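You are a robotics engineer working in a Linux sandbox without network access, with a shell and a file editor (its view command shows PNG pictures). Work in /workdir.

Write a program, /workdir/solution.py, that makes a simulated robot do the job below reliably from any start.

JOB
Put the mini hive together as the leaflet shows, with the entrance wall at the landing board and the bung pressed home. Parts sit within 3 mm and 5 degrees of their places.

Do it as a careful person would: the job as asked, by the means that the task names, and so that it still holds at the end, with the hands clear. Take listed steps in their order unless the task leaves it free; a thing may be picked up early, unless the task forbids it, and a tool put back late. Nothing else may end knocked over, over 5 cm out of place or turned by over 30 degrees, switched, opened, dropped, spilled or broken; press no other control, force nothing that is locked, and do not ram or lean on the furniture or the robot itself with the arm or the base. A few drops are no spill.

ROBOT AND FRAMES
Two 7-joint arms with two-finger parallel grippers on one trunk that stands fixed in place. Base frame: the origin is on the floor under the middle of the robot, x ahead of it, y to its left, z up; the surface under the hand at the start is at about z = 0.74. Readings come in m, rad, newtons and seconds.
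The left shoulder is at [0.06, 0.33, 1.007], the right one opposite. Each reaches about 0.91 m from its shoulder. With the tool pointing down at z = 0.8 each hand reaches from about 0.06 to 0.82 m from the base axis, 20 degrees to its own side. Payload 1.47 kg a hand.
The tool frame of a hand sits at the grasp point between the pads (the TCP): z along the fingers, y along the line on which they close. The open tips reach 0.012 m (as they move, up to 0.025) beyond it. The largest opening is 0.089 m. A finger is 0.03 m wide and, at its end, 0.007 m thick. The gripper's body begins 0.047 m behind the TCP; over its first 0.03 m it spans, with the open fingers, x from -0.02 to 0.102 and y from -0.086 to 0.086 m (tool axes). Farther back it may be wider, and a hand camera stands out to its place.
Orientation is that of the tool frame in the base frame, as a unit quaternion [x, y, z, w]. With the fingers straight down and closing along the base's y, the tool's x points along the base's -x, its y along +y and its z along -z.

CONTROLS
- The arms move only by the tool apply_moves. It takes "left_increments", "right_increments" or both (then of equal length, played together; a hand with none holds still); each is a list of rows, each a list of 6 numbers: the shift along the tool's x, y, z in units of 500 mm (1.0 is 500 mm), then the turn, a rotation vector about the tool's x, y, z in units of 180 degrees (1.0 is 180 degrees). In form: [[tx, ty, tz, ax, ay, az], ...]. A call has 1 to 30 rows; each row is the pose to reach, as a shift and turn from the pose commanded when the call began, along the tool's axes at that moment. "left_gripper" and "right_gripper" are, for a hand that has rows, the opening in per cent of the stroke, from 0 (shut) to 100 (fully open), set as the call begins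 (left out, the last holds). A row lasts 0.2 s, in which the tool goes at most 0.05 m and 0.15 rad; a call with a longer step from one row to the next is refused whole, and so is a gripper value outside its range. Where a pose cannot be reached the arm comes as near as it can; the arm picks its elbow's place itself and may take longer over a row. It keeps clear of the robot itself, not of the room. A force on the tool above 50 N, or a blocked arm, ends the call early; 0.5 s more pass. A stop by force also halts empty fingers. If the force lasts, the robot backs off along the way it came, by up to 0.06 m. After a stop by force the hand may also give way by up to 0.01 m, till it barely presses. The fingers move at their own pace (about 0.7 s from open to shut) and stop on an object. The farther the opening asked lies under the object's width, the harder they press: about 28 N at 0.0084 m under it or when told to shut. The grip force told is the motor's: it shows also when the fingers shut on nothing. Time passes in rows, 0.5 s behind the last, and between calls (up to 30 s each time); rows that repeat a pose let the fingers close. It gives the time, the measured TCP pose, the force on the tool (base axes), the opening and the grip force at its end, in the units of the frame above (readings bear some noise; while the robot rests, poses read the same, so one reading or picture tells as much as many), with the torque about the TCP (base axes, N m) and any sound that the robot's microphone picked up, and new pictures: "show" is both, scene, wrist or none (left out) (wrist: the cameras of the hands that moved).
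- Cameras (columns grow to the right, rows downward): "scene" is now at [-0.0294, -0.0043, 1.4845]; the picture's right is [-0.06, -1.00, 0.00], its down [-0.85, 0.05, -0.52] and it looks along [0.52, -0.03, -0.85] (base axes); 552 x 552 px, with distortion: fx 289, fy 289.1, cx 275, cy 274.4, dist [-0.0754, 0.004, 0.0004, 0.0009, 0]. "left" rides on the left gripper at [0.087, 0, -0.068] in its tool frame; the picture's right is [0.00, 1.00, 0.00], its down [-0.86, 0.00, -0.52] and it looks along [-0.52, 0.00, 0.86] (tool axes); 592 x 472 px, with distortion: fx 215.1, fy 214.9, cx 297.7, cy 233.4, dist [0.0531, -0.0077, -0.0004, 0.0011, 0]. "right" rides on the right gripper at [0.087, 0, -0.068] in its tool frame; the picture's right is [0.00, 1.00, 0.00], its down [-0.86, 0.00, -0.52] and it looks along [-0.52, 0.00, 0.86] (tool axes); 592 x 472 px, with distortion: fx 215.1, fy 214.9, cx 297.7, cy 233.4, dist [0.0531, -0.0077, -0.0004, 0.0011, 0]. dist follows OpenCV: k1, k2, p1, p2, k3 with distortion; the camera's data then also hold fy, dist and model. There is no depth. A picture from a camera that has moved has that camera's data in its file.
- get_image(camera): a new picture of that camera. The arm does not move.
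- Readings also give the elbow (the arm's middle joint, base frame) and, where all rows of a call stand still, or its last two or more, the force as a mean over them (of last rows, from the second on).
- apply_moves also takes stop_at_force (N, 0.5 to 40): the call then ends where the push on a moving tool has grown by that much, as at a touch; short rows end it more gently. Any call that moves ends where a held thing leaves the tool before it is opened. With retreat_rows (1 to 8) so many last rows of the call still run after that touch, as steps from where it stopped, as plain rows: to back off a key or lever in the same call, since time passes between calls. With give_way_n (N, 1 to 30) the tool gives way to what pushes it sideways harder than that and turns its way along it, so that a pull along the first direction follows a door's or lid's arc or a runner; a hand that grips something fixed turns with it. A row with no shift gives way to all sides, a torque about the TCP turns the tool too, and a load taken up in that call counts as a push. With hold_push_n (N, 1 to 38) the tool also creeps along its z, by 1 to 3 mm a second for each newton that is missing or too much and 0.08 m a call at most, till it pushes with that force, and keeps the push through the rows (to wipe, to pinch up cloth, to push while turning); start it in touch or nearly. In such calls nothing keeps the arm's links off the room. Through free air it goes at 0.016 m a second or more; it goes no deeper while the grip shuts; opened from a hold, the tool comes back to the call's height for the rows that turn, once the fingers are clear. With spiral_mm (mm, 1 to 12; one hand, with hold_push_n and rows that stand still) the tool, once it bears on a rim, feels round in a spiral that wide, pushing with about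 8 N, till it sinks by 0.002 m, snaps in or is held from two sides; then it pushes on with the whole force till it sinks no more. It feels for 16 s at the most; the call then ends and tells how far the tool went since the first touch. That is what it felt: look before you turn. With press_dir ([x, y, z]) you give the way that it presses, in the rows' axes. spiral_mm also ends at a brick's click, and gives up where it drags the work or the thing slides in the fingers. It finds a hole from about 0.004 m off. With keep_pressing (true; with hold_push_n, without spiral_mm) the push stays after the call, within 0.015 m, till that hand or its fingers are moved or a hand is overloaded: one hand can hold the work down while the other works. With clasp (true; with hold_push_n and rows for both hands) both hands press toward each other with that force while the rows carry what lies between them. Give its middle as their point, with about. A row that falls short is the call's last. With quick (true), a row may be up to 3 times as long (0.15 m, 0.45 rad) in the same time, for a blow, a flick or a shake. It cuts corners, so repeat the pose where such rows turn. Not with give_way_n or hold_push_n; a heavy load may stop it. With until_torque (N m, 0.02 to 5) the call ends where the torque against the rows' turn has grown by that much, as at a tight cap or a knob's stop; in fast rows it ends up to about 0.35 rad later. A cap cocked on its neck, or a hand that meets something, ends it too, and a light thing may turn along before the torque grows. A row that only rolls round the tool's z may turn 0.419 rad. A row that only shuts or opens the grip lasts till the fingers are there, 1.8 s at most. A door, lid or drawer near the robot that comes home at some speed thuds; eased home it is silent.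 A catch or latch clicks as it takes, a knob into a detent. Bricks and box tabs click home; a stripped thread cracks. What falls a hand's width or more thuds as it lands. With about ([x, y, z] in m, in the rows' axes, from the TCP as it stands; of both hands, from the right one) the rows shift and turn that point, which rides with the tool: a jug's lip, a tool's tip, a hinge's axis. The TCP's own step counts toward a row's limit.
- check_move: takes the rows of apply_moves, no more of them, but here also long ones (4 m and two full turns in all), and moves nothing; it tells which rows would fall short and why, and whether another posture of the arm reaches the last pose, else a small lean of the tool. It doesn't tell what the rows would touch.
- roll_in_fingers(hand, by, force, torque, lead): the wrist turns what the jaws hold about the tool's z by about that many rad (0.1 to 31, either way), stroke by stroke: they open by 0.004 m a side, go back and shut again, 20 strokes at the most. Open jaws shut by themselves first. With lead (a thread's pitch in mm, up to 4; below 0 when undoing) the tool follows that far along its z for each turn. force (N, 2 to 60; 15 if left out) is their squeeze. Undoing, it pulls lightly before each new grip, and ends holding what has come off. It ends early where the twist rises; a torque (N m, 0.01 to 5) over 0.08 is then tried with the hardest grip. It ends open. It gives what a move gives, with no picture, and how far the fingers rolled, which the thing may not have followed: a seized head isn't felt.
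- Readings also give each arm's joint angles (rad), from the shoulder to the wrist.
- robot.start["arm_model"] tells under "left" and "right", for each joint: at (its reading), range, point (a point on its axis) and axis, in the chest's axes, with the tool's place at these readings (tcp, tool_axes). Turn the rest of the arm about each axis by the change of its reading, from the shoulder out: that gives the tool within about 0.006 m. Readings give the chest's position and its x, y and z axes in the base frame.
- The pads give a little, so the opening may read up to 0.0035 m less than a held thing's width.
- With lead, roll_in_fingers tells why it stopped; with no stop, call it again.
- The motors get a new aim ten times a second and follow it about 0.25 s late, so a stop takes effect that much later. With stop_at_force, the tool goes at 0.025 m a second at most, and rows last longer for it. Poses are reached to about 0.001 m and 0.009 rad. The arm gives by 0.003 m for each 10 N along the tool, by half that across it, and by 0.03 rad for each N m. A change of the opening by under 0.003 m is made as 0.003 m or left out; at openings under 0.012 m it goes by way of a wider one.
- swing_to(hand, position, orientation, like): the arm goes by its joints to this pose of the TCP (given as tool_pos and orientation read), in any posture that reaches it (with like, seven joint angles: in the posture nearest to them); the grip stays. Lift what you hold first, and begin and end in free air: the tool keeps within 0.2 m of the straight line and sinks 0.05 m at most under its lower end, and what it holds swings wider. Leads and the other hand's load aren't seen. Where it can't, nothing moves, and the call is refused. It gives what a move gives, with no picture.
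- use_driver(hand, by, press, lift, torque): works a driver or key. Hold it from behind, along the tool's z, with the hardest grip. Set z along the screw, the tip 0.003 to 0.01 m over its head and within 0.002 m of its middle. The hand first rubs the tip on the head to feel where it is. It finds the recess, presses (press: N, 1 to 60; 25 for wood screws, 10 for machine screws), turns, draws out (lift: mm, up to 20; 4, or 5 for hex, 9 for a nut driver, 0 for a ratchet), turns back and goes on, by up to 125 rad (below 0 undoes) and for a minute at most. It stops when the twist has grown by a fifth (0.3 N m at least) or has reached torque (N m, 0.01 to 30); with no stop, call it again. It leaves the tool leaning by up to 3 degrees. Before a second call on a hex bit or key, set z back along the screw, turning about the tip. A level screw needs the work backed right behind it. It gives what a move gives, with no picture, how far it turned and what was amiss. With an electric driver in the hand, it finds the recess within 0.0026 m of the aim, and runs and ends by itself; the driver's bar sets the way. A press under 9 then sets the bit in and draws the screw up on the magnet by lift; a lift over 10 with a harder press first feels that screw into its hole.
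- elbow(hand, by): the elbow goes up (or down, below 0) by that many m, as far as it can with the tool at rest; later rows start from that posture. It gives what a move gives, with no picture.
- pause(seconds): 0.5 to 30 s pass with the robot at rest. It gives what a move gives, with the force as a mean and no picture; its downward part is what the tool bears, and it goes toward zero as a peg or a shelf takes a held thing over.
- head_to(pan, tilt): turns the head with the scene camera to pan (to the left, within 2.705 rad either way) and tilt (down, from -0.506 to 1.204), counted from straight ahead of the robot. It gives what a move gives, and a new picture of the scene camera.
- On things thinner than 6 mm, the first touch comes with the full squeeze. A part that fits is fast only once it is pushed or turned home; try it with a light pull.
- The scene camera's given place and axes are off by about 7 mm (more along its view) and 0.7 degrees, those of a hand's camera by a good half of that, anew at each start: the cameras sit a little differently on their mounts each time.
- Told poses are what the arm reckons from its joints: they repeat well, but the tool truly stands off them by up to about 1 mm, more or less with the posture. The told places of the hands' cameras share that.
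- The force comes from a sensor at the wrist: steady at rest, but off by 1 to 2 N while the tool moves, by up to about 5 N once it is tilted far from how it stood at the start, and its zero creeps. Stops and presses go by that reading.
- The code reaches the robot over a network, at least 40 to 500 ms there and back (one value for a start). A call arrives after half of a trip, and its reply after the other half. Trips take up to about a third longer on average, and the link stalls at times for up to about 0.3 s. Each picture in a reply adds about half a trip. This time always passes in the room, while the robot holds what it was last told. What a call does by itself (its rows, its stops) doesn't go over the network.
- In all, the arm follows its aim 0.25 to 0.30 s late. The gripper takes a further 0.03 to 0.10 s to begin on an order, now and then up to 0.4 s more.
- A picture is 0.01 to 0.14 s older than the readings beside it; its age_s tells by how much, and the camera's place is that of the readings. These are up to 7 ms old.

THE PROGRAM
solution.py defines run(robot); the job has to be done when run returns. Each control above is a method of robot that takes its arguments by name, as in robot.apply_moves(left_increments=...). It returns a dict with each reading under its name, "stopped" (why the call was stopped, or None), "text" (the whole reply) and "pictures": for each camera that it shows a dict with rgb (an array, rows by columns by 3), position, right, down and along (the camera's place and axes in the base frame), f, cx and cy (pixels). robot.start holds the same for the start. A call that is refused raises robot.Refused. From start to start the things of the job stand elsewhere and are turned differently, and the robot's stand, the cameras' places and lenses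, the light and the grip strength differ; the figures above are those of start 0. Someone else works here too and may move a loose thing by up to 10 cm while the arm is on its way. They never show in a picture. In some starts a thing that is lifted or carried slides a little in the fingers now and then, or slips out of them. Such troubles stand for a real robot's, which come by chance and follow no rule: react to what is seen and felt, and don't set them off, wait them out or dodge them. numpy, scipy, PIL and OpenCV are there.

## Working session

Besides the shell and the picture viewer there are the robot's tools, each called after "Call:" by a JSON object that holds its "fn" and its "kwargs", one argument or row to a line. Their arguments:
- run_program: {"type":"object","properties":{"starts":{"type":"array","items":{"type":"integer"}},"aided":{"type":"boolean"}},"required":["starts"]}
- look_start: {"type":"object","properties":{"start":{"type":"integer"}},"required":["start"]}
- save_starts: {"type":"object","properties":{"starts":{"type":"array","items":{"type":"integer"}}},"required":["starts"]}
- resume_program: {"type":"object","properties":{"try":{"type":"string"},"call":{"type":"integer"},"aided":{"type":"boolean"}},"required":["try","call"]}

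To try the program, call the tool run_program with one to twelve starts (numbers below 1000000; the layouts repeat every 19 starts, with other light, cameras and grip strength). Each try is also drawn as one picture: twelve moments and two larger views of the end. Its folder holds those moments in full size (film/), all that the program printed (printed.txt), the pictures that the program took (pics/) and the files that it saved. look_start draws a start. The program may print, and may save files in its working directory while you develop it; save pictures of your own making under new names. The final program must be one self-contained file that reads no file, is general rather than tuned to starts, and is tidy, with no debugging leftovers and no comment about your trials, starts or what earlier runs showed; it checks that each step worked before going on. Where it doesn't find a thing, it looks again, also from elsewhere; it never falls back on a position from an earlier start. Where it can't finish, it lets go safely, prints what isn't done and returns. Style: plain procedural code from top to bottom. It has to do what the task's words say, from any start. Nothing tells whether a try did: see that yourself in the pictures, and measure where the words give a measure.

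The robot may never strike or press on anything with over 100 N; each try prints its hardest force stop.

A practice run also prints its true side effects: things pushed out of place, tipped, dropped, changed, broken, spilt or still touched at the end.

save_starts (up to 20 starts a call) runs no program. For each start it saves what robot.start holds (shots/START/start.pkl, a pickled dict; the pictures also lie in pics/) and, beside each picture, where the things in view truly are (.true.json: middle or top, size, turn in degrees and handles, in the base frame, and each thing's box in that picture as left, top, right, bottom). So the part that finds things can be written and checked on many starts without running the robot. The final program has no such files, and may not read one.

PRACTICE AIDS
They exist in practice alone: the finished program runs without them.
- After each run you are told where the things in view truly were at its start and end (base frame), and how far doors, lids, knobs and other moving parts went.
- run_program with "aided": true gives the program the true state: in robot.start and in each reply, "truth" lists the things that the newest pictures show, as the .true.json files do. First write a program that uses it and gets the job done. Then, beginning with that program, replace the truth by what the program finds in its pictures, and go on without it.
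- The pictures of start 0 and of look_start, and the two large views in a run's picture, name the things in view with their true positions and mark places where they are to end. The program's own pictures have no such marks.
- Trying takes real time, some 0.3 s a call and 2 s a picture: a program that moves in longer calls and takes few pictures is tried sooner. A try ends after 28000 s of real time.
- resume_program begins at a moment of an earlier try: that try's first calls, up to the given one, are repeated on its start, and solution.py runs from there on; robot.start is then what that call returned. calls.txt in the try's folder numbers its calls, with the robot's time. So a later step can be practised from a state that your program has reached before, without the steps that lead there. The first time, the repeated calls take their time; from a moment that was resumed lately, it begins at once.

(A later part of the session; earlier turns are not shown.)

Call:
{"fn": "run_program", "kwargs": {
  "starts": [2,14]
}}

```text
start 2: the program ran to its end; ended at 371 s after 278 calls; force stops 0; side effects: mini hive gate is still touched; picture: runs/012_start2/film.png
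truly, at the start (base frame, m): entrance wall middle [0.524, 0.185, 0.802], turned -90.0 degrees; short wall middle [0.56, 0.363, 0.802], turned -90.0 degrees; plain long wall middle [0.596, 0.185, 0.802], turned 90.0 degrees; short wall middle [0.56, 0.311, 0.802], turned -90.0 degrees; wax frame middle [0.375, 0.355, 0.797], turned -90.0 degrees; wax frame middle [0.375, 0.299, 0.797], turned -90.0 degrees; wax frame middle [0.375, 0.243, 0.797], turned -90.0 degrees; wax frame middle [0.375, 0.187, 0.797], turned -90.0 degrees; frame feeder middle [0.375, 0.131, 0.797], turned -90.0 degrees; entrance gate middle [0.345, -0.01, 0.77], turned -90.0 degrees; crown board middle [0.373, -0.34, 0.761], turned -90.0 degrees; hive roof middle [0.56, -0.34, 0.791], turned -90.0 degrees; cork bung middle [0.307, -0.168, 0.759], turned -53.0 degrees; hive floor middle [0.521, -0.05, 0.813], turned -90.0 degrees; mini hive work board middle [0.47, -0.05, 0.753], turned -90.0 degrees
truly, at the end (base frame, m): entrance wall middle [0.482, -0.05, 0.824], turned -90.0 degrees; short wall middle [0.541, 0.041, 0.824], turned -90.0 degrees; plain long wall middle [0.597, -0.051, 0.824], turned 90.0 degrees; short wall middle [0.539, -0.143, 0.824], turned -90.0 degrees; wax frame middle [0.375, 0.355, 0.797], turned -90.0 degrees; wax frame middle [0.375, 0.299, 0.797], turned -90.0 degrees; wax frame middle [0.375, 0.243, 0.797], turned -90.0 degrees; wax frame middle [0.375, 0.187, 0.797], turned -90.0 degrees; frame feeder middle [0.375, 0.131, 0.797], turned -90.0 degrees; entrance gate middle [0.459, -0.052, 0.814], turned -90.0 degrees; crown board middle [0.373, -0.34, 0.761], turned -90.0 degrees; hive roof middle [0.56, -0.34, 0.791], turned -90.0 degrees; cork bung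 middle [0.307, -0.168, 0.759], turned -53.0 degrees; mini hive work board middle [0.47, -0.05, 0.753], turned -90.0 degrees; hive floor middle [0.52, -0.05, 0.813], turned -90.0 degrees; mini hive leaflet middle [0.823, -0.272, 0.873], turned -81.0 degrees
Not done: the entrance gate does not go in

start 14: the program ran to its end; ended at 376 s after 257 calls; force stops 0; side effects: mini hive gate is still touched; picture: runs/012_start14/film.png
truly, at the start (base frame, m): entrance wall middle [0.674, 0.135, 0.802], turned -90.0 degrees; short wall middle [0.71, 0.313, 0.802], turned -90.0 degrees; plain long wall middle [0.746, 0.135, 0.802], turned 90.0 degrees; short wall middle [0.71, 0.261, 0.802], turned -90.0 degrees; wax frame middle [0.525, 0.305, 0.797], turned -90.0 degrees; wax frame middle [0.525, 0.249, 0.797], turned -90.0 degrees; wax frame middle [0.525, 0.193, 0.797], turned -90.0 degrees; wax frame middle [0.525, 0.137, 0.797], turned -90.0 degrees; frame feeder middle [0.525, 0.081, 0.797], turned -90.0 degrees; entrance gate middle [0.495, -0.06, 0.77], turned -90.0 degrees; crown board middle [0.523, -0.39, 0.761], turned -90.0 degrees; hive roof middle [0.71, -0.39, 0.791], turned -90.0 degrees; cork bung middle [0.515, -0.251, 0.759], turned 162.0 degrees; mini hive work board middle [0.62, -0.1, 0.753], turned -90.0 degrees; hive floor middle [0.671, -0.1, 0.813], turned -90.0 degrees
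truly, at the end (base frame, m): entrance wall middle [0.632, -0.099, 0.824], turned -90.0 degrees; plain long wall middle [0.748, -0.1, 0.824], turned 90.0 degrees; short wall middle [0.689, -0.192, 0.824], turned -90.0 degrees; wax frame middle [0.525, 0.305, 0.797], turned -90.0 degrees; wax frame middle [0.525, 0.249, 0.797], turned -90.0 degrees; wax frame middle [0.525, 0.193, 0.797], turned -90.0 degrees; wax frame middle [0.525, 0.137, 0.797], turned -90.0 degrees; frame feeder middle [0.525, 0.081, 0.797], turned -90.0 degrees; entrance gate middle [0.608, -0.101, 0.813], turned -90.0 degrees; crown board middle [0.523, -0.39, 0.761], turned -90.0 degrees; hive roof middle [0.71, -0.39, 0.791], turned -90.0 degrees; cork bung middle [0.515, -0.251, 0.759], turned 162.0 degrees; mini hive work board middle [0.62, -0.1, 0.753], turned -90.0 degrees; hive floor middle [0.67, -0.099, 0.813], turned -90.0 degrees; mini hive leaflet middle [0.935, -0.335, 0.873], turned -94.0 degrees
Not done: the entrance gate does not go in
```

```bash
cd /workdir; ls; ls runs; cat runs/012_start2/log.txt | cut -c1-220 | tail -120
```

```text
dev
pics
runs
shots
solution.py
src
start0
002_start1
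003_start0
004_start0
005_start0
005_start2
006_start0
007_start2
008_start2
009_start2
010_start0
010_start14
011_start2
012_start14
012_start2
  97   155    fit#41 hive floor q0.87 n308 [-0.6 -0.6 0.0 | -0.04 0.01 -0.10]
  97   155    fit#42 first short wall q0.93 n82 [-0.6 -1.8 -0.9 | -0.47 -0.06 -0.01]
  97   155 HOME first short wall [0.1 -1.3 -1.0 | -0.43 -0.07 0.08]
  98   156 PLAN second short wall left cost 1.8 lean 0 x [1. 0. 0.] tcp [ 0.  0. 96.]
  99   159    swing left
 100   159    fit#43 second short wall q0.99 n59 [0.3 -0.1 -0.1 | -0.02 -0.00 0.15]
 102   160    fit#44 second short wall q0.90 n92 [-0.1 -0.3 0.1 | -0.01 -0.03 0.01]
 104   163    lower free left 0.2 step 5 F [0.0, 0.4, 0.1] M [-0.07, 0.0, -0.01]
 105   164    fingers 0.0 -> 9.9 F [0.0, 1.2, 0.0]
 109   170    search#45 second short wall q0.74 n139 [542.   38.  897.5] yaw 0.2 tilt 0.4 0.3s
 109   170    fit#46 second short wall q0.73 n139 [-0.3 -0.9 -0.3 | 0.07 0.04 0.16]
 109   170    fit#47 hive floor q0.86 n275 [0.3 -0.6 1.0 | 0.01 -0.02 0.04]
 109   170    off seat [2.0 -2.0 124.8 | -0.14 0.11 0.34] 
 111   172    lower free left 1.0 step 5 F [0.1, 0.0, -0.2] M [-0.03, 0.01, -0.01]
 112   172    search#48 second short wall q0.84 n95 [543.5  38.7 887.1] yaw 0.2 tilt 0.7 0.2s
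 112   172    fit#49 second short wall q0.81 n102 [-0.0 -0.6 -0.2 | 0.05 0.01 0.06]
 112   172    fit#50 hive floor q0.84 n277 [0.3 0.4 -0.0 | 0.01 -0.02 0.02]
 112   172    off seat [2.4 -1.8 111.1 | -0.17 0.11 0.21] 
 119   181    lower free left 2.5 step 1 F [-0.7, 0.6, 2.0] M [-0.02, 0.04, -0.02]
 120   182    lower TOUCH left 95.7 step 4 F [0.0, 0.2, -0.6] M [0.0, -0.03, -0.03]
 121   188    lower free left 0.2 step 4 F [-0.1, 0.3, -0.2] M [-0.04, -0.02, -0.01]
 122   190    lower TOUCH left 3.8 step 1 F [-0.5, 0.3, 0.6] M [0.01, -0.04, -0.01]
 123   191    fingers 15.0 -> 14.8 F [-0.2, 0.1, 0.2]
 126   194    fit#51 hive floor q0.81 n335 [0.1 0.3 -0.1 | 0.04 -0.03 -0.13]
 126   194    fit#52 second short wall q0.87 n79 [-0.7 -0.5 -0.3 | -0.24 0.31 -0.03]
 126   194 HOME second short wall [-1.0 -0.9 -0.3 | -0.28 0.33 0.10]
 127   195 PLAN entrance gate right cost 2.5 lean 22 x [-0.9 -0.  -0.4] tcp [-14.   0.  37.]
 130   204    fit#53 entrance gate q0.71 n51 [1.0 0.7 0.1 | -0.00 -0.01 -0.19]
 132   206    fit#54 entrance gate q0.55 n109 [-0.1 0.1 0.4 | 0.00 0.01 -0.23]
 134   209    lower free left -0.5 step 5 F [0.5, 0.6, 0.7] M [-0.06, 0.1, -0.02]
 135   210    fingers 0.0 -> 69.9 F [0.4, 0.4, 0.9]
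 139   214    search#55 entrance gate q0.91 n126 [448.6 -52.4 810.6] yaw -0.5 tilt 3.5 0.3s
 139   214    fit#56 entrance gate q0.86 n127 [-0.0 0.1 -0.2 | 0.03 -0.10 -0.02]
 139   214    fit#57 hive floor q0.83 n314 [-0.6 1.0 -0.8 | 0.00 -0.05 -0.13]
 139   214    off seat [-12.2 -2.1 37.4 | 0.00 -0.00 -0.20] 
 141   216    lower free left -1.0 step 5 F [0.3, 0.4, 0.6] M [-0.04, 0.07, -0.01]
 142   216    search#58 entrance gate q0.82 n127 [462.  -51.5 794.8] yaw -0.5 tilt 0.5 0.4s
 142   216    fit#59 entrance gate q0.84 n127 [0.1 0.1 0.2 | 0.07 -0.11 -0.02]
 142   216    fit#60 hive floor q0.80 n344 [0.2 0.3 0.1 | 0.02 -0.05 0.00]
 142   216    off seat [1.1 -1.4 22.4 | 0.02 0.04 -0.20] 
 152   228    lower free left -0.1 step 1 F [0.1, 0.5, 0.8] M [-0.06, 0.07, -0.02]
 153   231    lower TOUCH left 7.4 step 1 F [0.3, 0.4, 1.3] M [-0.04, 0.07, -0.01]
 154   233    lower TOUCH left 7.4 step 1 F [0.2, 0.2, 1.5] M [-0.02, 0.08, 0.0]
 155   234    lower TOUCH left 7.4 step 1 F [0.7, 0.3, 0.9] M [-0.02, 0.08, -0.01]
 157   236    search#61 entrance gate q0.78 n122 [460.  -49.8 794.8] yaw -0.5 tilt 7.2 0.4s
 157   236    fit#62 entrance gate q0.72 n127 [-0.6 0.1 -0.9 | 0.09 0.24 -0.01]
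 157   236    fit#63 hive floor q0.80 n332 [0.2 0.1 0.0 | 0.02 -0.04 -0.03]
 157   236    off seat [-0.6 0.2 21.7 | 0.03 0.43 -0.17] 
 167   246    lower TOUCH left 7.5 step 1 F [-0.3, 0.2, 1.3] M [-0.07, 0.09, -0.01]
 169   247    search#64 entrance gate q0.76 n128 [460.6 -50.3 793.9] yaw -0.4 tilt 4.2 0.4s
 169   247    fit#65 entrance gate q0.68 n126 [-0.6 -0.1 -0.9 | 0.08 0.21 -0.05]
 169   247    fit#66 hive floor q0.79 n333 [-0.2 -0.3 0.2 | 0.02 -0.05 0.01]
 169   247    off seat [-0.3 0.1 21.3 | -0.04 4.44 -0.09] SLID [1.5 0.1 -1.4 | 0.01 -4.65 -0.05]
 174   253    lower TOUCH left 7.0 step 1 F [0.0, 0.2, 1.3] M [-0.04, 0.07, -0.02]
 176   254    search#67 entrance gate q0.78 n113 [461.  -50.5 794.3] yaw -0.4 tilt 14.0 0.3s
 176   254    fit#68 entrance gate q0.74 n128 [-0.3 0.2 -0.3 | 0.03 0.16 0.02]
 176   254    fit#69 hive floor q0.79 n347 [0.2 0.2 -0.1 | 0.01 -0.04 -0.04]
 176   254    off seat [0.7 -0.4 22.7 | -0.02 0.30 -0.03] 
 181   261    lower free left 0.0 step 1 F [0.2, 0.0, 0.8] M [0.02, 0.08, 0.01]
 182   264    lower TOUCH left 10.8 step 1 F [1.3, 0.2, 1.3] M [-0.05, 0.13, 0.18]
 183   265    lower TOUCH left 10.7 step 1 F [1.0, -0.3, 1.7] M [-0.03, 0.15, 0.27]
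 184   266    lower TOUCH left 10.4 step 1 F [1.2, 0.2, 0.9] M [-0.05, 0.1, 0.27]
 186   268    search#70 entrance gate q0.77 n113 [459.1 -50.9 794.5] yaw -0.8 tilt 13.7 0.4s
 186   268    fit#71 entrance gate q0.78 n127 [-0.4 0.5 -0.3 | 0.08 0.16 0.05]
 186   268    fit#72 hive floor q0.81 n346 [-0.2 0.3 -0.0 | 0.00 -0.02 -0.12]
 186   268    off seat [-0.5 -1.3 22.9 | -0.12 -0.04 -0.27] 
 191   274    lower TOUCH left 6.8 step 1 F [-0.1, 0.3, 1.2] M [-0.06, 0.07, -0.03]
 193   275    search#73 entrance gate q0.82 n113 [460.3 -49.3 794.7] yaw -0.8 tilt 13.6 0.3s
 193   275    fit#74 entrance gate q0.76 n128 [-0.4 -0.1 -0.5 | 0.00 0.20 -0.04]
 193   275    fit#75 hive floor q0.79 n341 [0.1 -0.3 0.1 | 0.01 -0.04 0.02]
 193   275    off seat [0.5 0.6 23.0 | -0.10 0.05 -0.35] 
 203   286    lower TOUCH left 5.7 step 1 F [-0.8, 0.6, 0.4] M [-0.05, 0.06, 0.01]
 205   287    search#76 entrance gate q0.83 n128 [461.9 -50.7 794.7] yaw -0.5 tilt 2.6 0.3s
 205   287    fit#77 entrance gate q0.78 n128 [-0.4 0.1 -0.4 | -0.01 0.19 0.03]
 205   287    fit#78 hive floor q0.83 n340 [0.0 0.0 0.0 | 0.01 -0.02 -0.09]
 205   287    off seat [0.2 -0.8 22.8 | -0.17 0.05 0.02] 
 215   298    lower TOUCH left 7.1 step 1 F [0.2, 0.1, 1.2] M [0.0, 0.08, 0.0]
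 217   299    search#79 entrance gate q0.80 n128 [461.6 -49.1 794.9] yaw -0.4 tilt 0.8 0.3s
 217   299    fit#80 entrance gate q0.77 n127 [-0.3 0.3 -0.3 | 0.06 0.15 0.03]
 217   299    fit#81 hive floor q0.79 n345 [-0.1 0.2 0.2 | 0.01 -0.02 0.05]
 217   299    off seat [1.0 0.5 22.4 | -0.02 -0.08 0.12] 
 221   305    lower TOUCH left -0.1 step 1 F [1.0, 1.8, 0.9] M [-0.04, 0.13, 0.0]
 222   308    lower TOUCH left 8.8 step 1 F [0.5, 2.0, 0.8] M [-0.05, 0.05, 0.04]
 223   310    lower TOUCH left 8.6 step 1 F [0.6, 1.4, 1.4] M [-0.05, 0.08, 0.07]
 224   311    lower TOUCH left 8.4 step 1 F [0.5, 1.1, 1.3] M [-0.04, 0.04, 0.08]
 226   312    search#82 entrance gate q0.83 n128 [461.  -50.9 795.2] yaw -0.7 tilt 2.6 0.5s
 226   312    fit#83 entrance gate q0.76 n127 [-0.3 0.3 -0.4 | 0.04 0.16 0.03]
 226   312    fit#84 hive floor q0.80 n338 [-0.3 -0.1 -0.2 | 0.01 -0.02 0.18]
 226   312    off seat [0.1 -1.0 23.1 | -0.22 0.06 -0.34] 
 232   320    lower TOUCH left 5.8 step 1 F [-0.5, 0.5, 0.7] M [-0.02, 0.12, 0.01]
 234   321    search#85 entrance gate q0.82 n114 [458.9 -51.  795.6] yaw -0.4 tilt 17.6 0.3s
 234   321    fit#86 entrance gate q0.75 n128 [0.1 -0.2 -0.1 | -0.11 0.00 0.01]
 234   321    fit#87 hive floor q0.78 n354 [0.1 -0.3 0.4 | 0.01 -0.02 -0.02]
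 234   321    off seat [0.9 -0.9 22.9 | -0.35 -0.08 0.02] 
 241   330    lower TOUCH left 6.4 step 1 F [0.1, 0.1, 1.4] M [-0.03, 0.11, -0.01]
 243   330    search#88 entrance gate q0.85 n128 [460.2 -48.9 795.2] yaw -0.4 tilt 3.2 0.4s
 243   330    fit#89 entrance gate q0.77 n128 [-0.3 0.1 -0.2 | 0.00 0.13 -0.01]
 243   330    fit#90 hive floor q0.83 n336 [-0.1 -0.0 -0.2 | -0.01 -0.02 0.04]
 243   330    off seat [-0.8 1.4 22.9 | 0.25 0.07 -0.04] 
 253   342    lower TOUCH left 7.1 step 1 F [0.5, 0.2, 1.3] M [-0.01, 0.13, -0.01]
 255   342    search#91 entrance gate q0.84 n128 [462.3 -50.5 795.1] yaw -0.4 tilt 4.1 0.3s
 255   342    fit#92 entrance gate q0.77 n128 [-0.2 0.2 -0.3 | 0.02 0.13 0.02]
 255   342    fit#93 hive floor q0.78 n356 [0.1 0.3 0.4 | 0.02 -0.02 -0.05]
 255   342    off seat [1.0 -0.5 22.2 | -0.20 0.09 -0.07] 
 259   348    lower free left -0.4 step 1 F [0.6, 0.2, 0.8] M [-0.02, 0.13, 0.0]
 260   351    lower TOUCH left 8.4 step 1 F [1.5, 0.7, 1.2] M [-0.1, 0.13, 0.02]
 261   352    lower TOUCH left 8.1 step 1 F [1.6, 0.7, 1.4] M [-0.11, 0.13, 0.0]
 262   354    lower TOUCH left 7.9 step 1 F [1.8, 0.7, 1.3] M [-0.12, 0.12, 0.01]
 264   355    search#94 entrance gate q0.81 n133 [460.4 -49.8 796.1] yaw -0.3 tilt 2.9 0.4s
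 264   355    fit#95 entrance gate q0.74 n134 [-0.0 0.7 -0.1 | 0.06 0.08 0.08]
 264   355    fit#96 hive floor q0.78 n353 [-0.6 0.3 -0.1 | -0.00 -0.02 0.01]
 264   355    off seat [-0.3 -0.0 23.6 | -0.17 0.06 0.09] 
 269   362    lower TOUCH left 6.7 step 1 F [0.2, 0.3, 1.0] M [-0.09, 0.12, -0.05]
 271   362    search#97 entrance gate q0.82 n127 [460.7 -48.7 795.4] yaw -0.3 tilt 2.7 0.4s
 271   362    fit#98 entrance gate q0.74 n127 [-0.2 0.4 -0.2 | 0.03 0.10 0.04]
 271   362    fit#99 hive floor q0.79 n353 [-0.2 -0.2 0.1 | 0.01 -0.02 -0.03]
 271   362    off seat [0.6 1.3 22.7 | -0.21 0.11 0.08] 
 277   370    lower TOUCH left 6.6 step 1 F [0.3, 0.5, 1.3] M [-0.09, 0.11, -0.03]
 278   370 MISHAP the entrance gate does not go in
 278   370 real 469 s, cpu 35 s
```

```bash
cd /workdir; wc -l src/*.py; cat src/a_geometry.py src/b_kit.py
```

```text
  133 src/a_geometry.py
  114 src/b_kit.py
  167 src/c_vision.py
   69 src/d_search.py
  253 src/e_plan.py
  125 src/f_motion.py
  112 src/g_look.py
  170 src/h_build.py
   17 src/z_run.py
 1160 total
"""Put the mini hive together in the leaflet's order.

Every part is known as a set of convex solids. The program finds the parts by fitting the edges of
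these models to its pictures, plans each grasp for reach and clearance, lines the held part up with
the hive by sight, sets it in by feel and looks again before it goes on.

Shapes are written in mm, everything else is in m, rad and N. Poses are 4 x 4 matrices.
"""
import itertools

import cv2
import numpy as np
from scipy.linalg import block_diag
from scipy.spatial import ConvexHull
from scipy.spatial.transform import Rotation

MM = 0.001
DEG = np.pi / 180
X, Y, Z = np.eye(3)


# ---------------------------------------------------------------- poses

def shift(x=0.0, y=0.0, z=0.0):
    pose = np.eye(4)
    pose[:3, 3] = x, y, z
    return pose


def turn(rotvec):
    pose = np.eye(4)
    pose[:3, :3] = Rotation.from_rotvec(rotvec).as_matrix()
    return pose


def twist_pose(twist):
    return shift(*twist[:3]) @ turn(twist[3:])


def twist_between(a, b):
    """The shift and turn from pose a to pose b, in a's axes."""
    step = np.linalg.inv(a) @ b
    return np.r_[step[:3, 3], Rotation.from_matrix(step[:3, :3]).as_rotvec()]


def placed(pose, points):
    return points @ pose[:3, :3].T + pose[:3, 3]


def raised(pose, height):
    return shift(z=height) @ pose


def upright(pose, height=None):
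    """The pose without its tilt, at its own height or the given one."""
    return shift(*pose[:2, 3], pose[2, 3] if height is None else height) @ turn(Z * np.arctan2(pose[1, 0], pose[0, 0]))


def unit(v):
    return v / np.maximum(np.linalg.norm(v, axis=-1, keepdims=True), 1e-12)


def doubt(mm, degrees, pivot=np.eye(4)):
    """How far a pose may be off along and about the axes of a pivot on it, as an inverse covariance."""
    back = pivot[:3, :3].T
    lever = np.block([[back, back @ np.cross(np.eye(3), pivot[:3, 3]).T], [np.zeros((3, 3)), back]])
    sizes = np.r_[np.broadcast_to(mm, 3) * MM, np.broadcast_to(degrees, 3) * DEG]
    return lever.T @ np.diag(1 / sizes ** 2) @ lever


# ---------------------------------------------------------------- solids and shapes

def solid(corners, plain=False):
    """A convex solid. A plain one hides and blocks things, but its edges are not looked for."""
    corners = np.array(corners, float) * MM
    planes = np.unique(ConvexHull(corners).equations.round(7) + 0.0, axis=0)
    return {"corners": corners, "planes": planes, "plain": plain}


def box(xs, ys, zs, plain=False):
    return solid(list(itertools.product(xs, ys, zs)), plain)


def both(half):
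    return -half, half


def drum(rings):
    """A body of revolution from (radius, height) pairs."""
    angles = np.arange(24) * 15 * DEG
    return solid([(r * np.cos(a), r * np.sin(a), z) for r, z in rings for a in angles])


def gap_to(solids, points):
    """Roughly the distance of each point from the solids; below 0 inside."""
    return np.min([(points @ s["planes"][:, :3].T + s["planes"][:, 3]).max(-1) for s in solids], axis=0)


def edges_of(body, spacing):
    """Rows of point, direction and the two face normals along a solid's edges."""
    planes, corners = body["planes"], body["corners"]
    on_plane = abs(corners @ planes[:, :3].T + planes[:, 3]) < 1e-6
    rows = []
    for i, j in itertools.combinations(range(len(planes)), 2):
        ends = corners[on_plane[:, i] & on_plane[:, j]]
        if len(ends) == 2:
            count = int(np.ceil(np.linalg.norm(ends[1] - ends[0]) / spacing))
            for part in (np.arange(count) + 0.5) / count:
                rows.append([ends[0] + part * (ends[1] - ends[0]), unit(ends[1] - ends[0]), planes[i, :3], planes[j, :3]])
    return np.array(rows)


def shape(solids, marks=()):
    """Solids with the edges that a picture can show: outer ones, and the rims of marks and holes."""
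    edges = [edges_of(s, 2.5 * MM) for s in solids if not s["plain"]]
    edges = np.concatenate(edges) if edges else np.zeros((0, 4, 3))
    point, first, second = edges[:, 0], edges[:, 2], edges[:, 3]
    into_first = unit(first * (first * second).sum(1, keepdims=True) - second)
    into_second = unit(second * (first * second).sum(1, keepdims=True) - first)
    keep = np.ones(len(edges), bool)
    if len(edges):
        for probe in (first + into_first, second + into_second):
            keep &= gap_to(solids, point + 0.15 * MM * probe) > 0
    rows = [edges[keep]]
    for outline, normal in marks:
        outline = np.array(outline, float) * MM
        for a, b in zip(outline, np.roll(outline, -1, axis=0)):
            count = int(np.ceil(np.linalg.norm(b - a) / (2.5 * MM)))
            rows.append([[a + (k + 0.5) / count * (b - a), unit(b - a), normal, normal] for k in range(count)])
    corners = np.concatenate([s["corners"] for s in solids])
    return {"solids": solids, "edges": np.concatenate(rows), "low": corners.min(0), "high": corners.max(0)}


# ---------------------------------------------------------------- the kit
# Each part stands on z = 0 of its own frame, turned as it sits in the hive: x points from the
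# landing board to the back wall.

def floor_shape():
    solids = [box(both(73.8), both(103.8), (0, 22)), box((-112, -73.8), both(54.7), (12, 22))]
    for sx, sy in itertools.product((-1, 1), repeat=2):
        for xs, ys in (((67.6, 73.8), (80.2, 103.8)), ((50.2, 67.6), (97.6, 103.8)),
                       ((56.4, 67.6), (86.4, 97.6)), ((50.2, 56.4), (80.2, 86.4))):
            solids.append(box(sx * np.array(xs), sy * np.array(ys), (22, 127)))
    for sy in (-1, 1):
        for xs, ys in (((-84.6, -81.6), (28.6, 39.6)), ((-76.6, -73.6), (28.6, 39.6)), ((-81.6, -76.6), (35.8, 39.6))):
            solids.append(box(xs, sy * np.array(ys), (22, 40)))
    return shape(solids)


def long_wall_shape(inward):
    solids = [box(both(5), both(85.6), (0, 105)), box((5 * inward, 13 * inward), both(78.5), (79, 90))]
    for low, high in ((8.8, 23.2), (40.8, 55.2), (72.8, 78.5)):
        for sy in (-1, 1):
            base = itertools.product((5 * inward, 13 * inward), (sy * low, sy * high), (90, 94))
            top = itertools.product((7.5 * inward, 10.5 * inward), (sy * (low + 2.5), sy * (high - 2.5)), (98,))
            solids.append(solid([*base, *top], plain=True))
    badge = [(-5, 24 * np.cos(a), 62 + 24 * np.sin(a)) for a in np.arange(6) * 60 * DEG]
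    return shape(solids, [(badge, -X)] if inward > 0 else [])


def gate_shape():
    teeth = [box(both(2), (low * sy, high * sy), (0, 8)) for low, high in ((4, 8), (16, 20), (27, 35)) for sy in (-1, 1)]
    return shape([box(both(2), both(35), (8, 40))] + teeth)


def frame_shape():
    solids = [box(both(55.8), both(8), (82, 94)), box(both(38), both(2), (6, 82), plain=True),
              box(both(38), both(8), (0, 6), plain=True)]
    return shape(solids + [box((38 * sx, 44 * sx), both(10), (0, 82)) for sx in (-1, 1)])


def feeder_shape():
    slots = [([(8 * sx, -4, 94), (36 * sx, -4, 94), (36 * sx, 4, 94), (8 * sx, 4, 94)], Z) for sx in (-1, 1)]
    return shape([box(both(55.8), both(8), (82, 94)), box(both(44), both(11), (0, 82))], slots)


def crown_shape():
    battens = [box(both(66), (43 * sy, 57 * sy), (8, 22)) for sy in (-1, 1)]
    hole = [(13.2 * np.cos(a), 13.2 * np.sin(a), 8) for a in np.arange(24) * 15 * DEG]
    return shape([box(both(72), both(102), (0, 8))] + battens, [(hole, Z)])


def roof_shape():
    slopes = [(x, y, z) for x, z in ((-85, 38), (-85, 40), (0, 68), (85, 40), (85, 38)) for y in both(118)]
    return shape([box(both(80.5), both(112.5), (0, 38)), solid(slopes), box(both(8), both(118), (64, 82))])


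SHAPES = {
    "board": shape([box(both(180), both(440), (-10, 0))]),
    "hive floor": floor_shape(),
    "entrance wall": long_wall_shape(1),
    "plain long wall": long_wall_shape(-1),
    "short wall": shape([box(both(55.6), both(5), (0, 105))]),
    "entrance gate": gate_shape(),
    "wax frame": frame_shape(),
    "frame feeder": feeder_shape(),
    "crown board": crown_shape(),
    "cork bung": shape([drum(((18, 6), (18, 17.5), (16.5, 19))), drum(((12, 0), (13, 6)))]),
    "hive roof": roof_shape(),
}

# name: kind, its holder on the work board (None for loose things), its place on the hive floor
PARTS = {
    "entrance wall": ("entrance wall", (50, 235), (-62, 0, 22)),
    "plain long wall": ("plain long wall", (130, 235), (62, 0, 22)),
    "first short wall": ("short wall", (90, 361), (0, -92, 22)),
    "second short wall": ("short wall", (90, 413), (0, 92, 22)),
    "entrance gate": ("entrance gate", (-125, 40), (-79.1, 0, 22)),
    "first wax frame": ("wax frame", (-95, 405), (0, 64, 30)),
    "second wax frame": ("wax frame", (-95, 349), (0, 32, 30)),
    "third wax frame": ("wax frame", (-95, 293), (0, 0, 30)),
    "fourth wax frame": ("wax frame", (-95, 237), (0, -32, 30)),
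    "frame feeder": ("frame feeder", (-95, 181), (0, -64, 30)),
    "crown board": ("crown board", None, (0, 0, 127)),
    "cork bung": ("cork bung", None, (0, 0, 129)),
    "hive roof": ("hive roof", None, (0, 0, 114)),
}
JIG = shift(0.07, 0, 0)
TABLE_HEIGHT = 0.74


# ---------------------------------------------------------------- the gripper, in the tool frame

FULL_OPENING = 0.0888
CAMERA_SPOT, CAMERA_SLANT = np.array([0.087, 0, -0.068]), 31


def tip_reach(opening):
    """How far the fingertips stand beyond the TCP; they swing on links of 55 mm."""
    return np.sqrt(0.055 ** 2 - (opening / 2 - 0.0089) ** 2) - 0.030


def gripper_solids(opening):
    half, tip = opening / 2 / MM, tip_reach(opening) / MM
    shell = [(x, y, z) for xs, z in (((-23, 25), -46), ((-30, 37), -56), ((-38, 40), -160)) for x in xs for y in both(53)]
    solids = [solid(shell), box((-59, -30), both(19), (-123, -82))]
    for s in (-1, 1):
        link = [(x, s * (half + y), tip - z) for x in both(16) for y, z in ((0, 40), (19, 42), (19, 75), (0, 75))]
        elbow = [(x, s * (half + y), tip - z) for x in both(8) for y, z in ((15, 42), (53, 66), (45, 85), (10, 70))]
        solids += [box(both(16), (s * half, s * (half + 7)), (tip - 40, tip)),
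                   box(both(9), (s * half, s * (half + 13.5)), (tip - 45, tip - 10)), solid(link), solid(elbow)]
    return solids


CAMERA_BODY = [box((72, 112), both(16), (-100, -60)), box((35, 90), both(8), (-125, -85))]
```

```bash
cd /workdir; cat src/h_build.py src/z_run.py
```

```text
# ---------------------------------------------------------------- building

# kind: how high over its seat a part meets its guides and the play it has there along x and y (mm),
# and by how much it may sag or swivel as the fingers take it (degrees)
FITS = {
    "entrance wall": (105, (0.6, 0.8), 0.15), "plain long wall": (105, (0.6, 0.8), 0.15), "short wall": (105, (0.8, 0.6), 0.15),
    "entrance gate": (18, (0.5, 0.8), 0.25), "wax frame": (15, (1.0, 1.5), 0.3), "frame feeder": (15, (1.0, 1.5), 0.3),
    "crown board": (0, (2.0, 2.0), 1.0), "cork bung": (6, (0.8, 0.8), 2.0), "hive roof": (21, (1.5, 1.5), 0.6),
}
# Where to try, in units of that play, when a part meets the rim of its guides.
TRIALS = ((0, 0), (0, 0), (1.2, 0), (-1.2, 0), (0, 1.2), (0, -1.2), (1.2, 1.2), (-1.2, -1.2), (1.2, -1.2), (-1.2, 1.2),
          (2.4, 0), (-2.4, 0), (0, 2.4), (0, -2.4))


def still_there(job, name, views):
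    """Refine a lying part's pose from these pictures; fails if it is not where it was."""
    world, part = job["world"], job["world"]["things"][name]
    before = part["pose"]
    firm = doubt(2, (5, 5, 1), shift(z=0.01)) if name == "cork bung" else doubt((3, 3, 0.7), (0.1, 0.1, 1.5))
    if not borne_out(fit(world, views, {name: firm})[name]):
        part["pose"] = before
        raise Mishap(f"the {name} is not where it was")


def check_grip(job, name, plan):
    if not -0.005 < opening_of(job, plan["hand"]) - plan["width"] < 0.003:
        raise Mishap(f"the {name} is not between the fingers")


def take(job, name, plan):
    """Grip a part and lift it."""
    world, hand, part = job["world"], plan["hand"], job["world"]["things"][name]
    travel(job, hand, plan["entry"], plan["posture"])
    still_there(job, name, [look(job, hand)])
    glide(job, hand, raised(part["pose"] @ plan["tool"], 0.045), opening=min(plan["width"] + 0.014, 0.086))
    still_there(job, name, [look(job, hand)])
    goal = part["pose"] @ plan["tool"]
    glide(job, hand, raised(goal, 0.045))
    if lower(job, hand, goal[2, 3], 0.005, 6):
        raise Mishap(f"the fingers met something beside the {name}")
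    # The pads centre and square a flat part, but leave it as it lies within their plane.
    keep = (1, 0, 1, 0, 1, name == "entrance gate")
    plan["tool"] = plan["tool"] @ twist_pose(twist_between(goal, tool_of(job, hand)) * keep)
    plan["origin"] = part["pose"]
    set_fingers(job, hand, 0)
    check_grip(job, name, plan)
    glide(job, hand, raised(goal, 0.02), 0.007)
    glide(job, hand, raised(goal, at_least(world, part["pose"], carry_height(name))[2, 3] - part["pose"][2, 3]), 0.03)


def sight(job, name, plan):
    """From one picture, find where the hive stands and how the held part sits. Returns the tool's pose on the part."""
    world, hand, part = job["world"], plan["hand"], job["world"]["things"][name]
    check_grip(job, name, plan)
    view, tool, sag = look(job, hand), tool_of(job, hand), FITS[PARTS[name][0]][2]
    slid = [tool @ turn(Y * a * DEG) @ np.linalg.inv(plan["tool"]) for a in range(-24, 25, 2)]
    shifts = grid((0.018, 0, 0.018), 0.0015) @ tool[:3, :3].T
    if_slid = search(world, [view], name, slid, shifts, doubt((2, 0.4, 2), (sag, 1, sag), plan["tool"]), count=3)
    slid_grip = np.linalg.inv(part["pose"]) @ tool
    part["pose"] = tool @ np.linalg.inv(plan["tool"])
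    as_gripped = fit(world, [view], {name: doubt(0.4, sag, plan["tool"])})[name]
    if borne_out(if_slid) and if_slid[0] > as_gripped[0] + 0.08:
        plan["tool"], part["pose"] = slid_grip, tool @ np.linalg.inv(slid_grip)
    find_hive(job, view, name)
    return np.linalg.inv(part["pose"]) @ tool


def find_hive(job, view, name):
    """Measure what the part is to sit on, and let the hive's other parts follow."""
    things, base = job["world"]["things"], "crown board" if name == "cork bung" else "hive floor"
    before = things[base]["pose"]
    rating = fit(job["world"], [view], {base: doubt((1.5, 1.5, 1), (0.08, 0.08, 0.5))})[base]
    change = things[base]["pose"] @ np.linalg.inv(before) if borne_out(rating) and rating[1] > 40 else np.eye(4)
    things[base]["pose"] = before
    for member in ["hive floor"] + job["done"]:
        things[member]["pose"] = change @ things[member]["pose"]


def seat_of(job, name, plan):
    return seats_of(job["world"], name)[0] @ plan["swivel"]


def sink(job, hand, bottom, mouth):
    """Lower the held part by feel, slowly where it may meet something. Returns the height that is left."""
    touched = lower(job, hand, bottom + mouth - 0.006, 0.001, 3.5)
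    if not touched or tool_of(job, hand)[2, 3] < bottom + mouth - 0.004:
        for _ in range(3):
            if job["aim"][hand][2, 3] > bottom + 0.012:
                lower(job, hand, bottom + 0.005, 0.004, 9)
            elif tool_of(job, hand)[2, 3] > bottom + 0.0015:
                lower(job, hand, bottom - 0.004, 0.001, 6)
    return tool_of(job, hand)[2, 3] - bottom


def set_in(job, name, plan):
    """Carry the held part to the hive and lower it into its seat."""
    world, hand = job["world"], plan["hand"]
    mouth, play, _ = FITS[PARTS[name][0]]
    mouth, size = mouth * MM, world["things"][name]["shape"]["high"]
    stand_off = shift(x=-0.015 if name == "entrance gate" else 0)
    glide(job, hand, at_least(world, seat_of(job, name, plan) @ stand_off, carry_height(name)) @ plan["tool"], 0.03)
    grip = sight(job, name, plan)
    glide(job, hand, at_least(world, seat_of(job, name, plan), carry_height(name)) @ grip)
    lower(job, hand, (seat_of(job, name, plan) @ grip)[2, 3] + mouth + 0.005, 0.005, 5)
    for trial in TRIALS:
        grip = sight(job, name, plan)
        goal = seat_of(job, name, plan) @ shift(*np.multiply(trial, play) * MM) @ grip
        glide(job, hand, raised(goal, mouth + 0.005), 0.01)
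        if min(play) < 1.2:
            settle(job, hand, raised(goal, mouth + 0.005), np.linalg.inv(grip)[:3, 3], 2 * size[:2].max())
        if sink(job, hand, goal[2, 3], mouth) < (0.008 if name == "cork bung" else 0.003):
            return
        glide(job, hand, raised(job["aim"][hand], goal[2, 3] + mouth + 0.005 - job["aim"][hand][2, 3]), 0.005)
    raise Mishap(f"the {name} does not go in")


def let_go(job, plan):
    hand = plan["hand"]
    set_fingers(job, hand, plan["width"] + 0.005)
    glide(job, hand, raised(job["aim"][hand], 0.045), 0.01)
    set_fingers(job, hand, FULL_OPENING)


def is_home(job, name, plan):
    """Whether the part is seen to sit in its seat."""
    world, view = job["world"], look(job, plan["hand"])
    world["things"][name]["pose"] = seat_of(job, name, plan)
    find_hive(job, view, name)
    rating = fit(world, [view], {name: doubt(1.5, 0.7)})[name]
    off = twist_between(seat_of(job, name, plan), world["things"][name]["pose"])
    return borne_out(rating) and np.linalg.norm(off[:3]) < 2.5 * MM and np.linalg.norm(off[3:]) < 3 * DEG


def press_bung(job, hand):
    """Press the bung home with the shut fingertips."""
    world = job["world"]
    top = seats_of(world, "cork bung")[0] @ shift(z=0.019)
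    tips = [top @ pinch(0 * Z, turn(Z * k * 30 * DEG)[:3, 0], 0, 0) for k in range(12)]
    glide(job, hand, at_least(world, job["aim"][hand], TRAVEL_HEIGHT), opening=0)
    if not travel_to_one_of(job, hand, [at_least(world, tip, TRAVEL_HEIGHT) for tip in tips], np.zeros(12)):
        raise Mishap("the bung is out of reach")
    lower(job, hand, tips[0][2, 3] + 0.012, 0.005, 6) or lower(job, hand, tips[0][2, 3] - 0.003, 0.002, 6)
    move(job, hand, [job["aim"][hand]] * 20, hold_push_n=38)
    job["aim"][hand] = tool_of(job, hand)
    glide(job, hand, raised(job["aim"][hand], 0.05), 0.01)
    set_fingers(job, hand, FULL_OPENING)


def install(job, name):
    for _ in range(4):
        plan = plan_part(job, name)
        if plan is None:
            raise Mishap(f"the {name} is out of reach")
        take_turn(job, plan["hand"])
        try:
            take(job, name, plan)
        except Mishap:
            let_go(job, plan)
            find_again(job, name)
            continue
        set_in(job, name, plan)
        let_go(job, plan)
        if name == "cork bung":
            press_bung(job, plan["hand"])
        home = is_home(job, name, plan)
        rise(job, plan["hand"])
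        return home
    raise Mishap(f"the {name} could not be taken")


def run(robot):
    start = robot.start
    chest = shift(*start["chest position"])
    chest[:3, :3] = Rotation.from_matrix(np.array(start["chest axes"]).T).as_matrix()
    job = {"robot": robot, "reading": start, "arms": start["arm_model"], "chest": chest, "parked": set(), "done": [], "held": None,
           "world": {"things": {}, "mount": {camera: np.eye(4) for camera in HANDS + ("scene",)}}}
    job["aim"] = {hand: tool_of(job, hand) for hand in HANDS}
    try:
        survey(job)
        for name in PARTS:
            if not install(job, name):
                print("not home", name)
            job["done"].append(name)
        for hand in HANDS:
            park(job, hand)
    except Mishap as mishap:
        print("Not done:", mishap)
```

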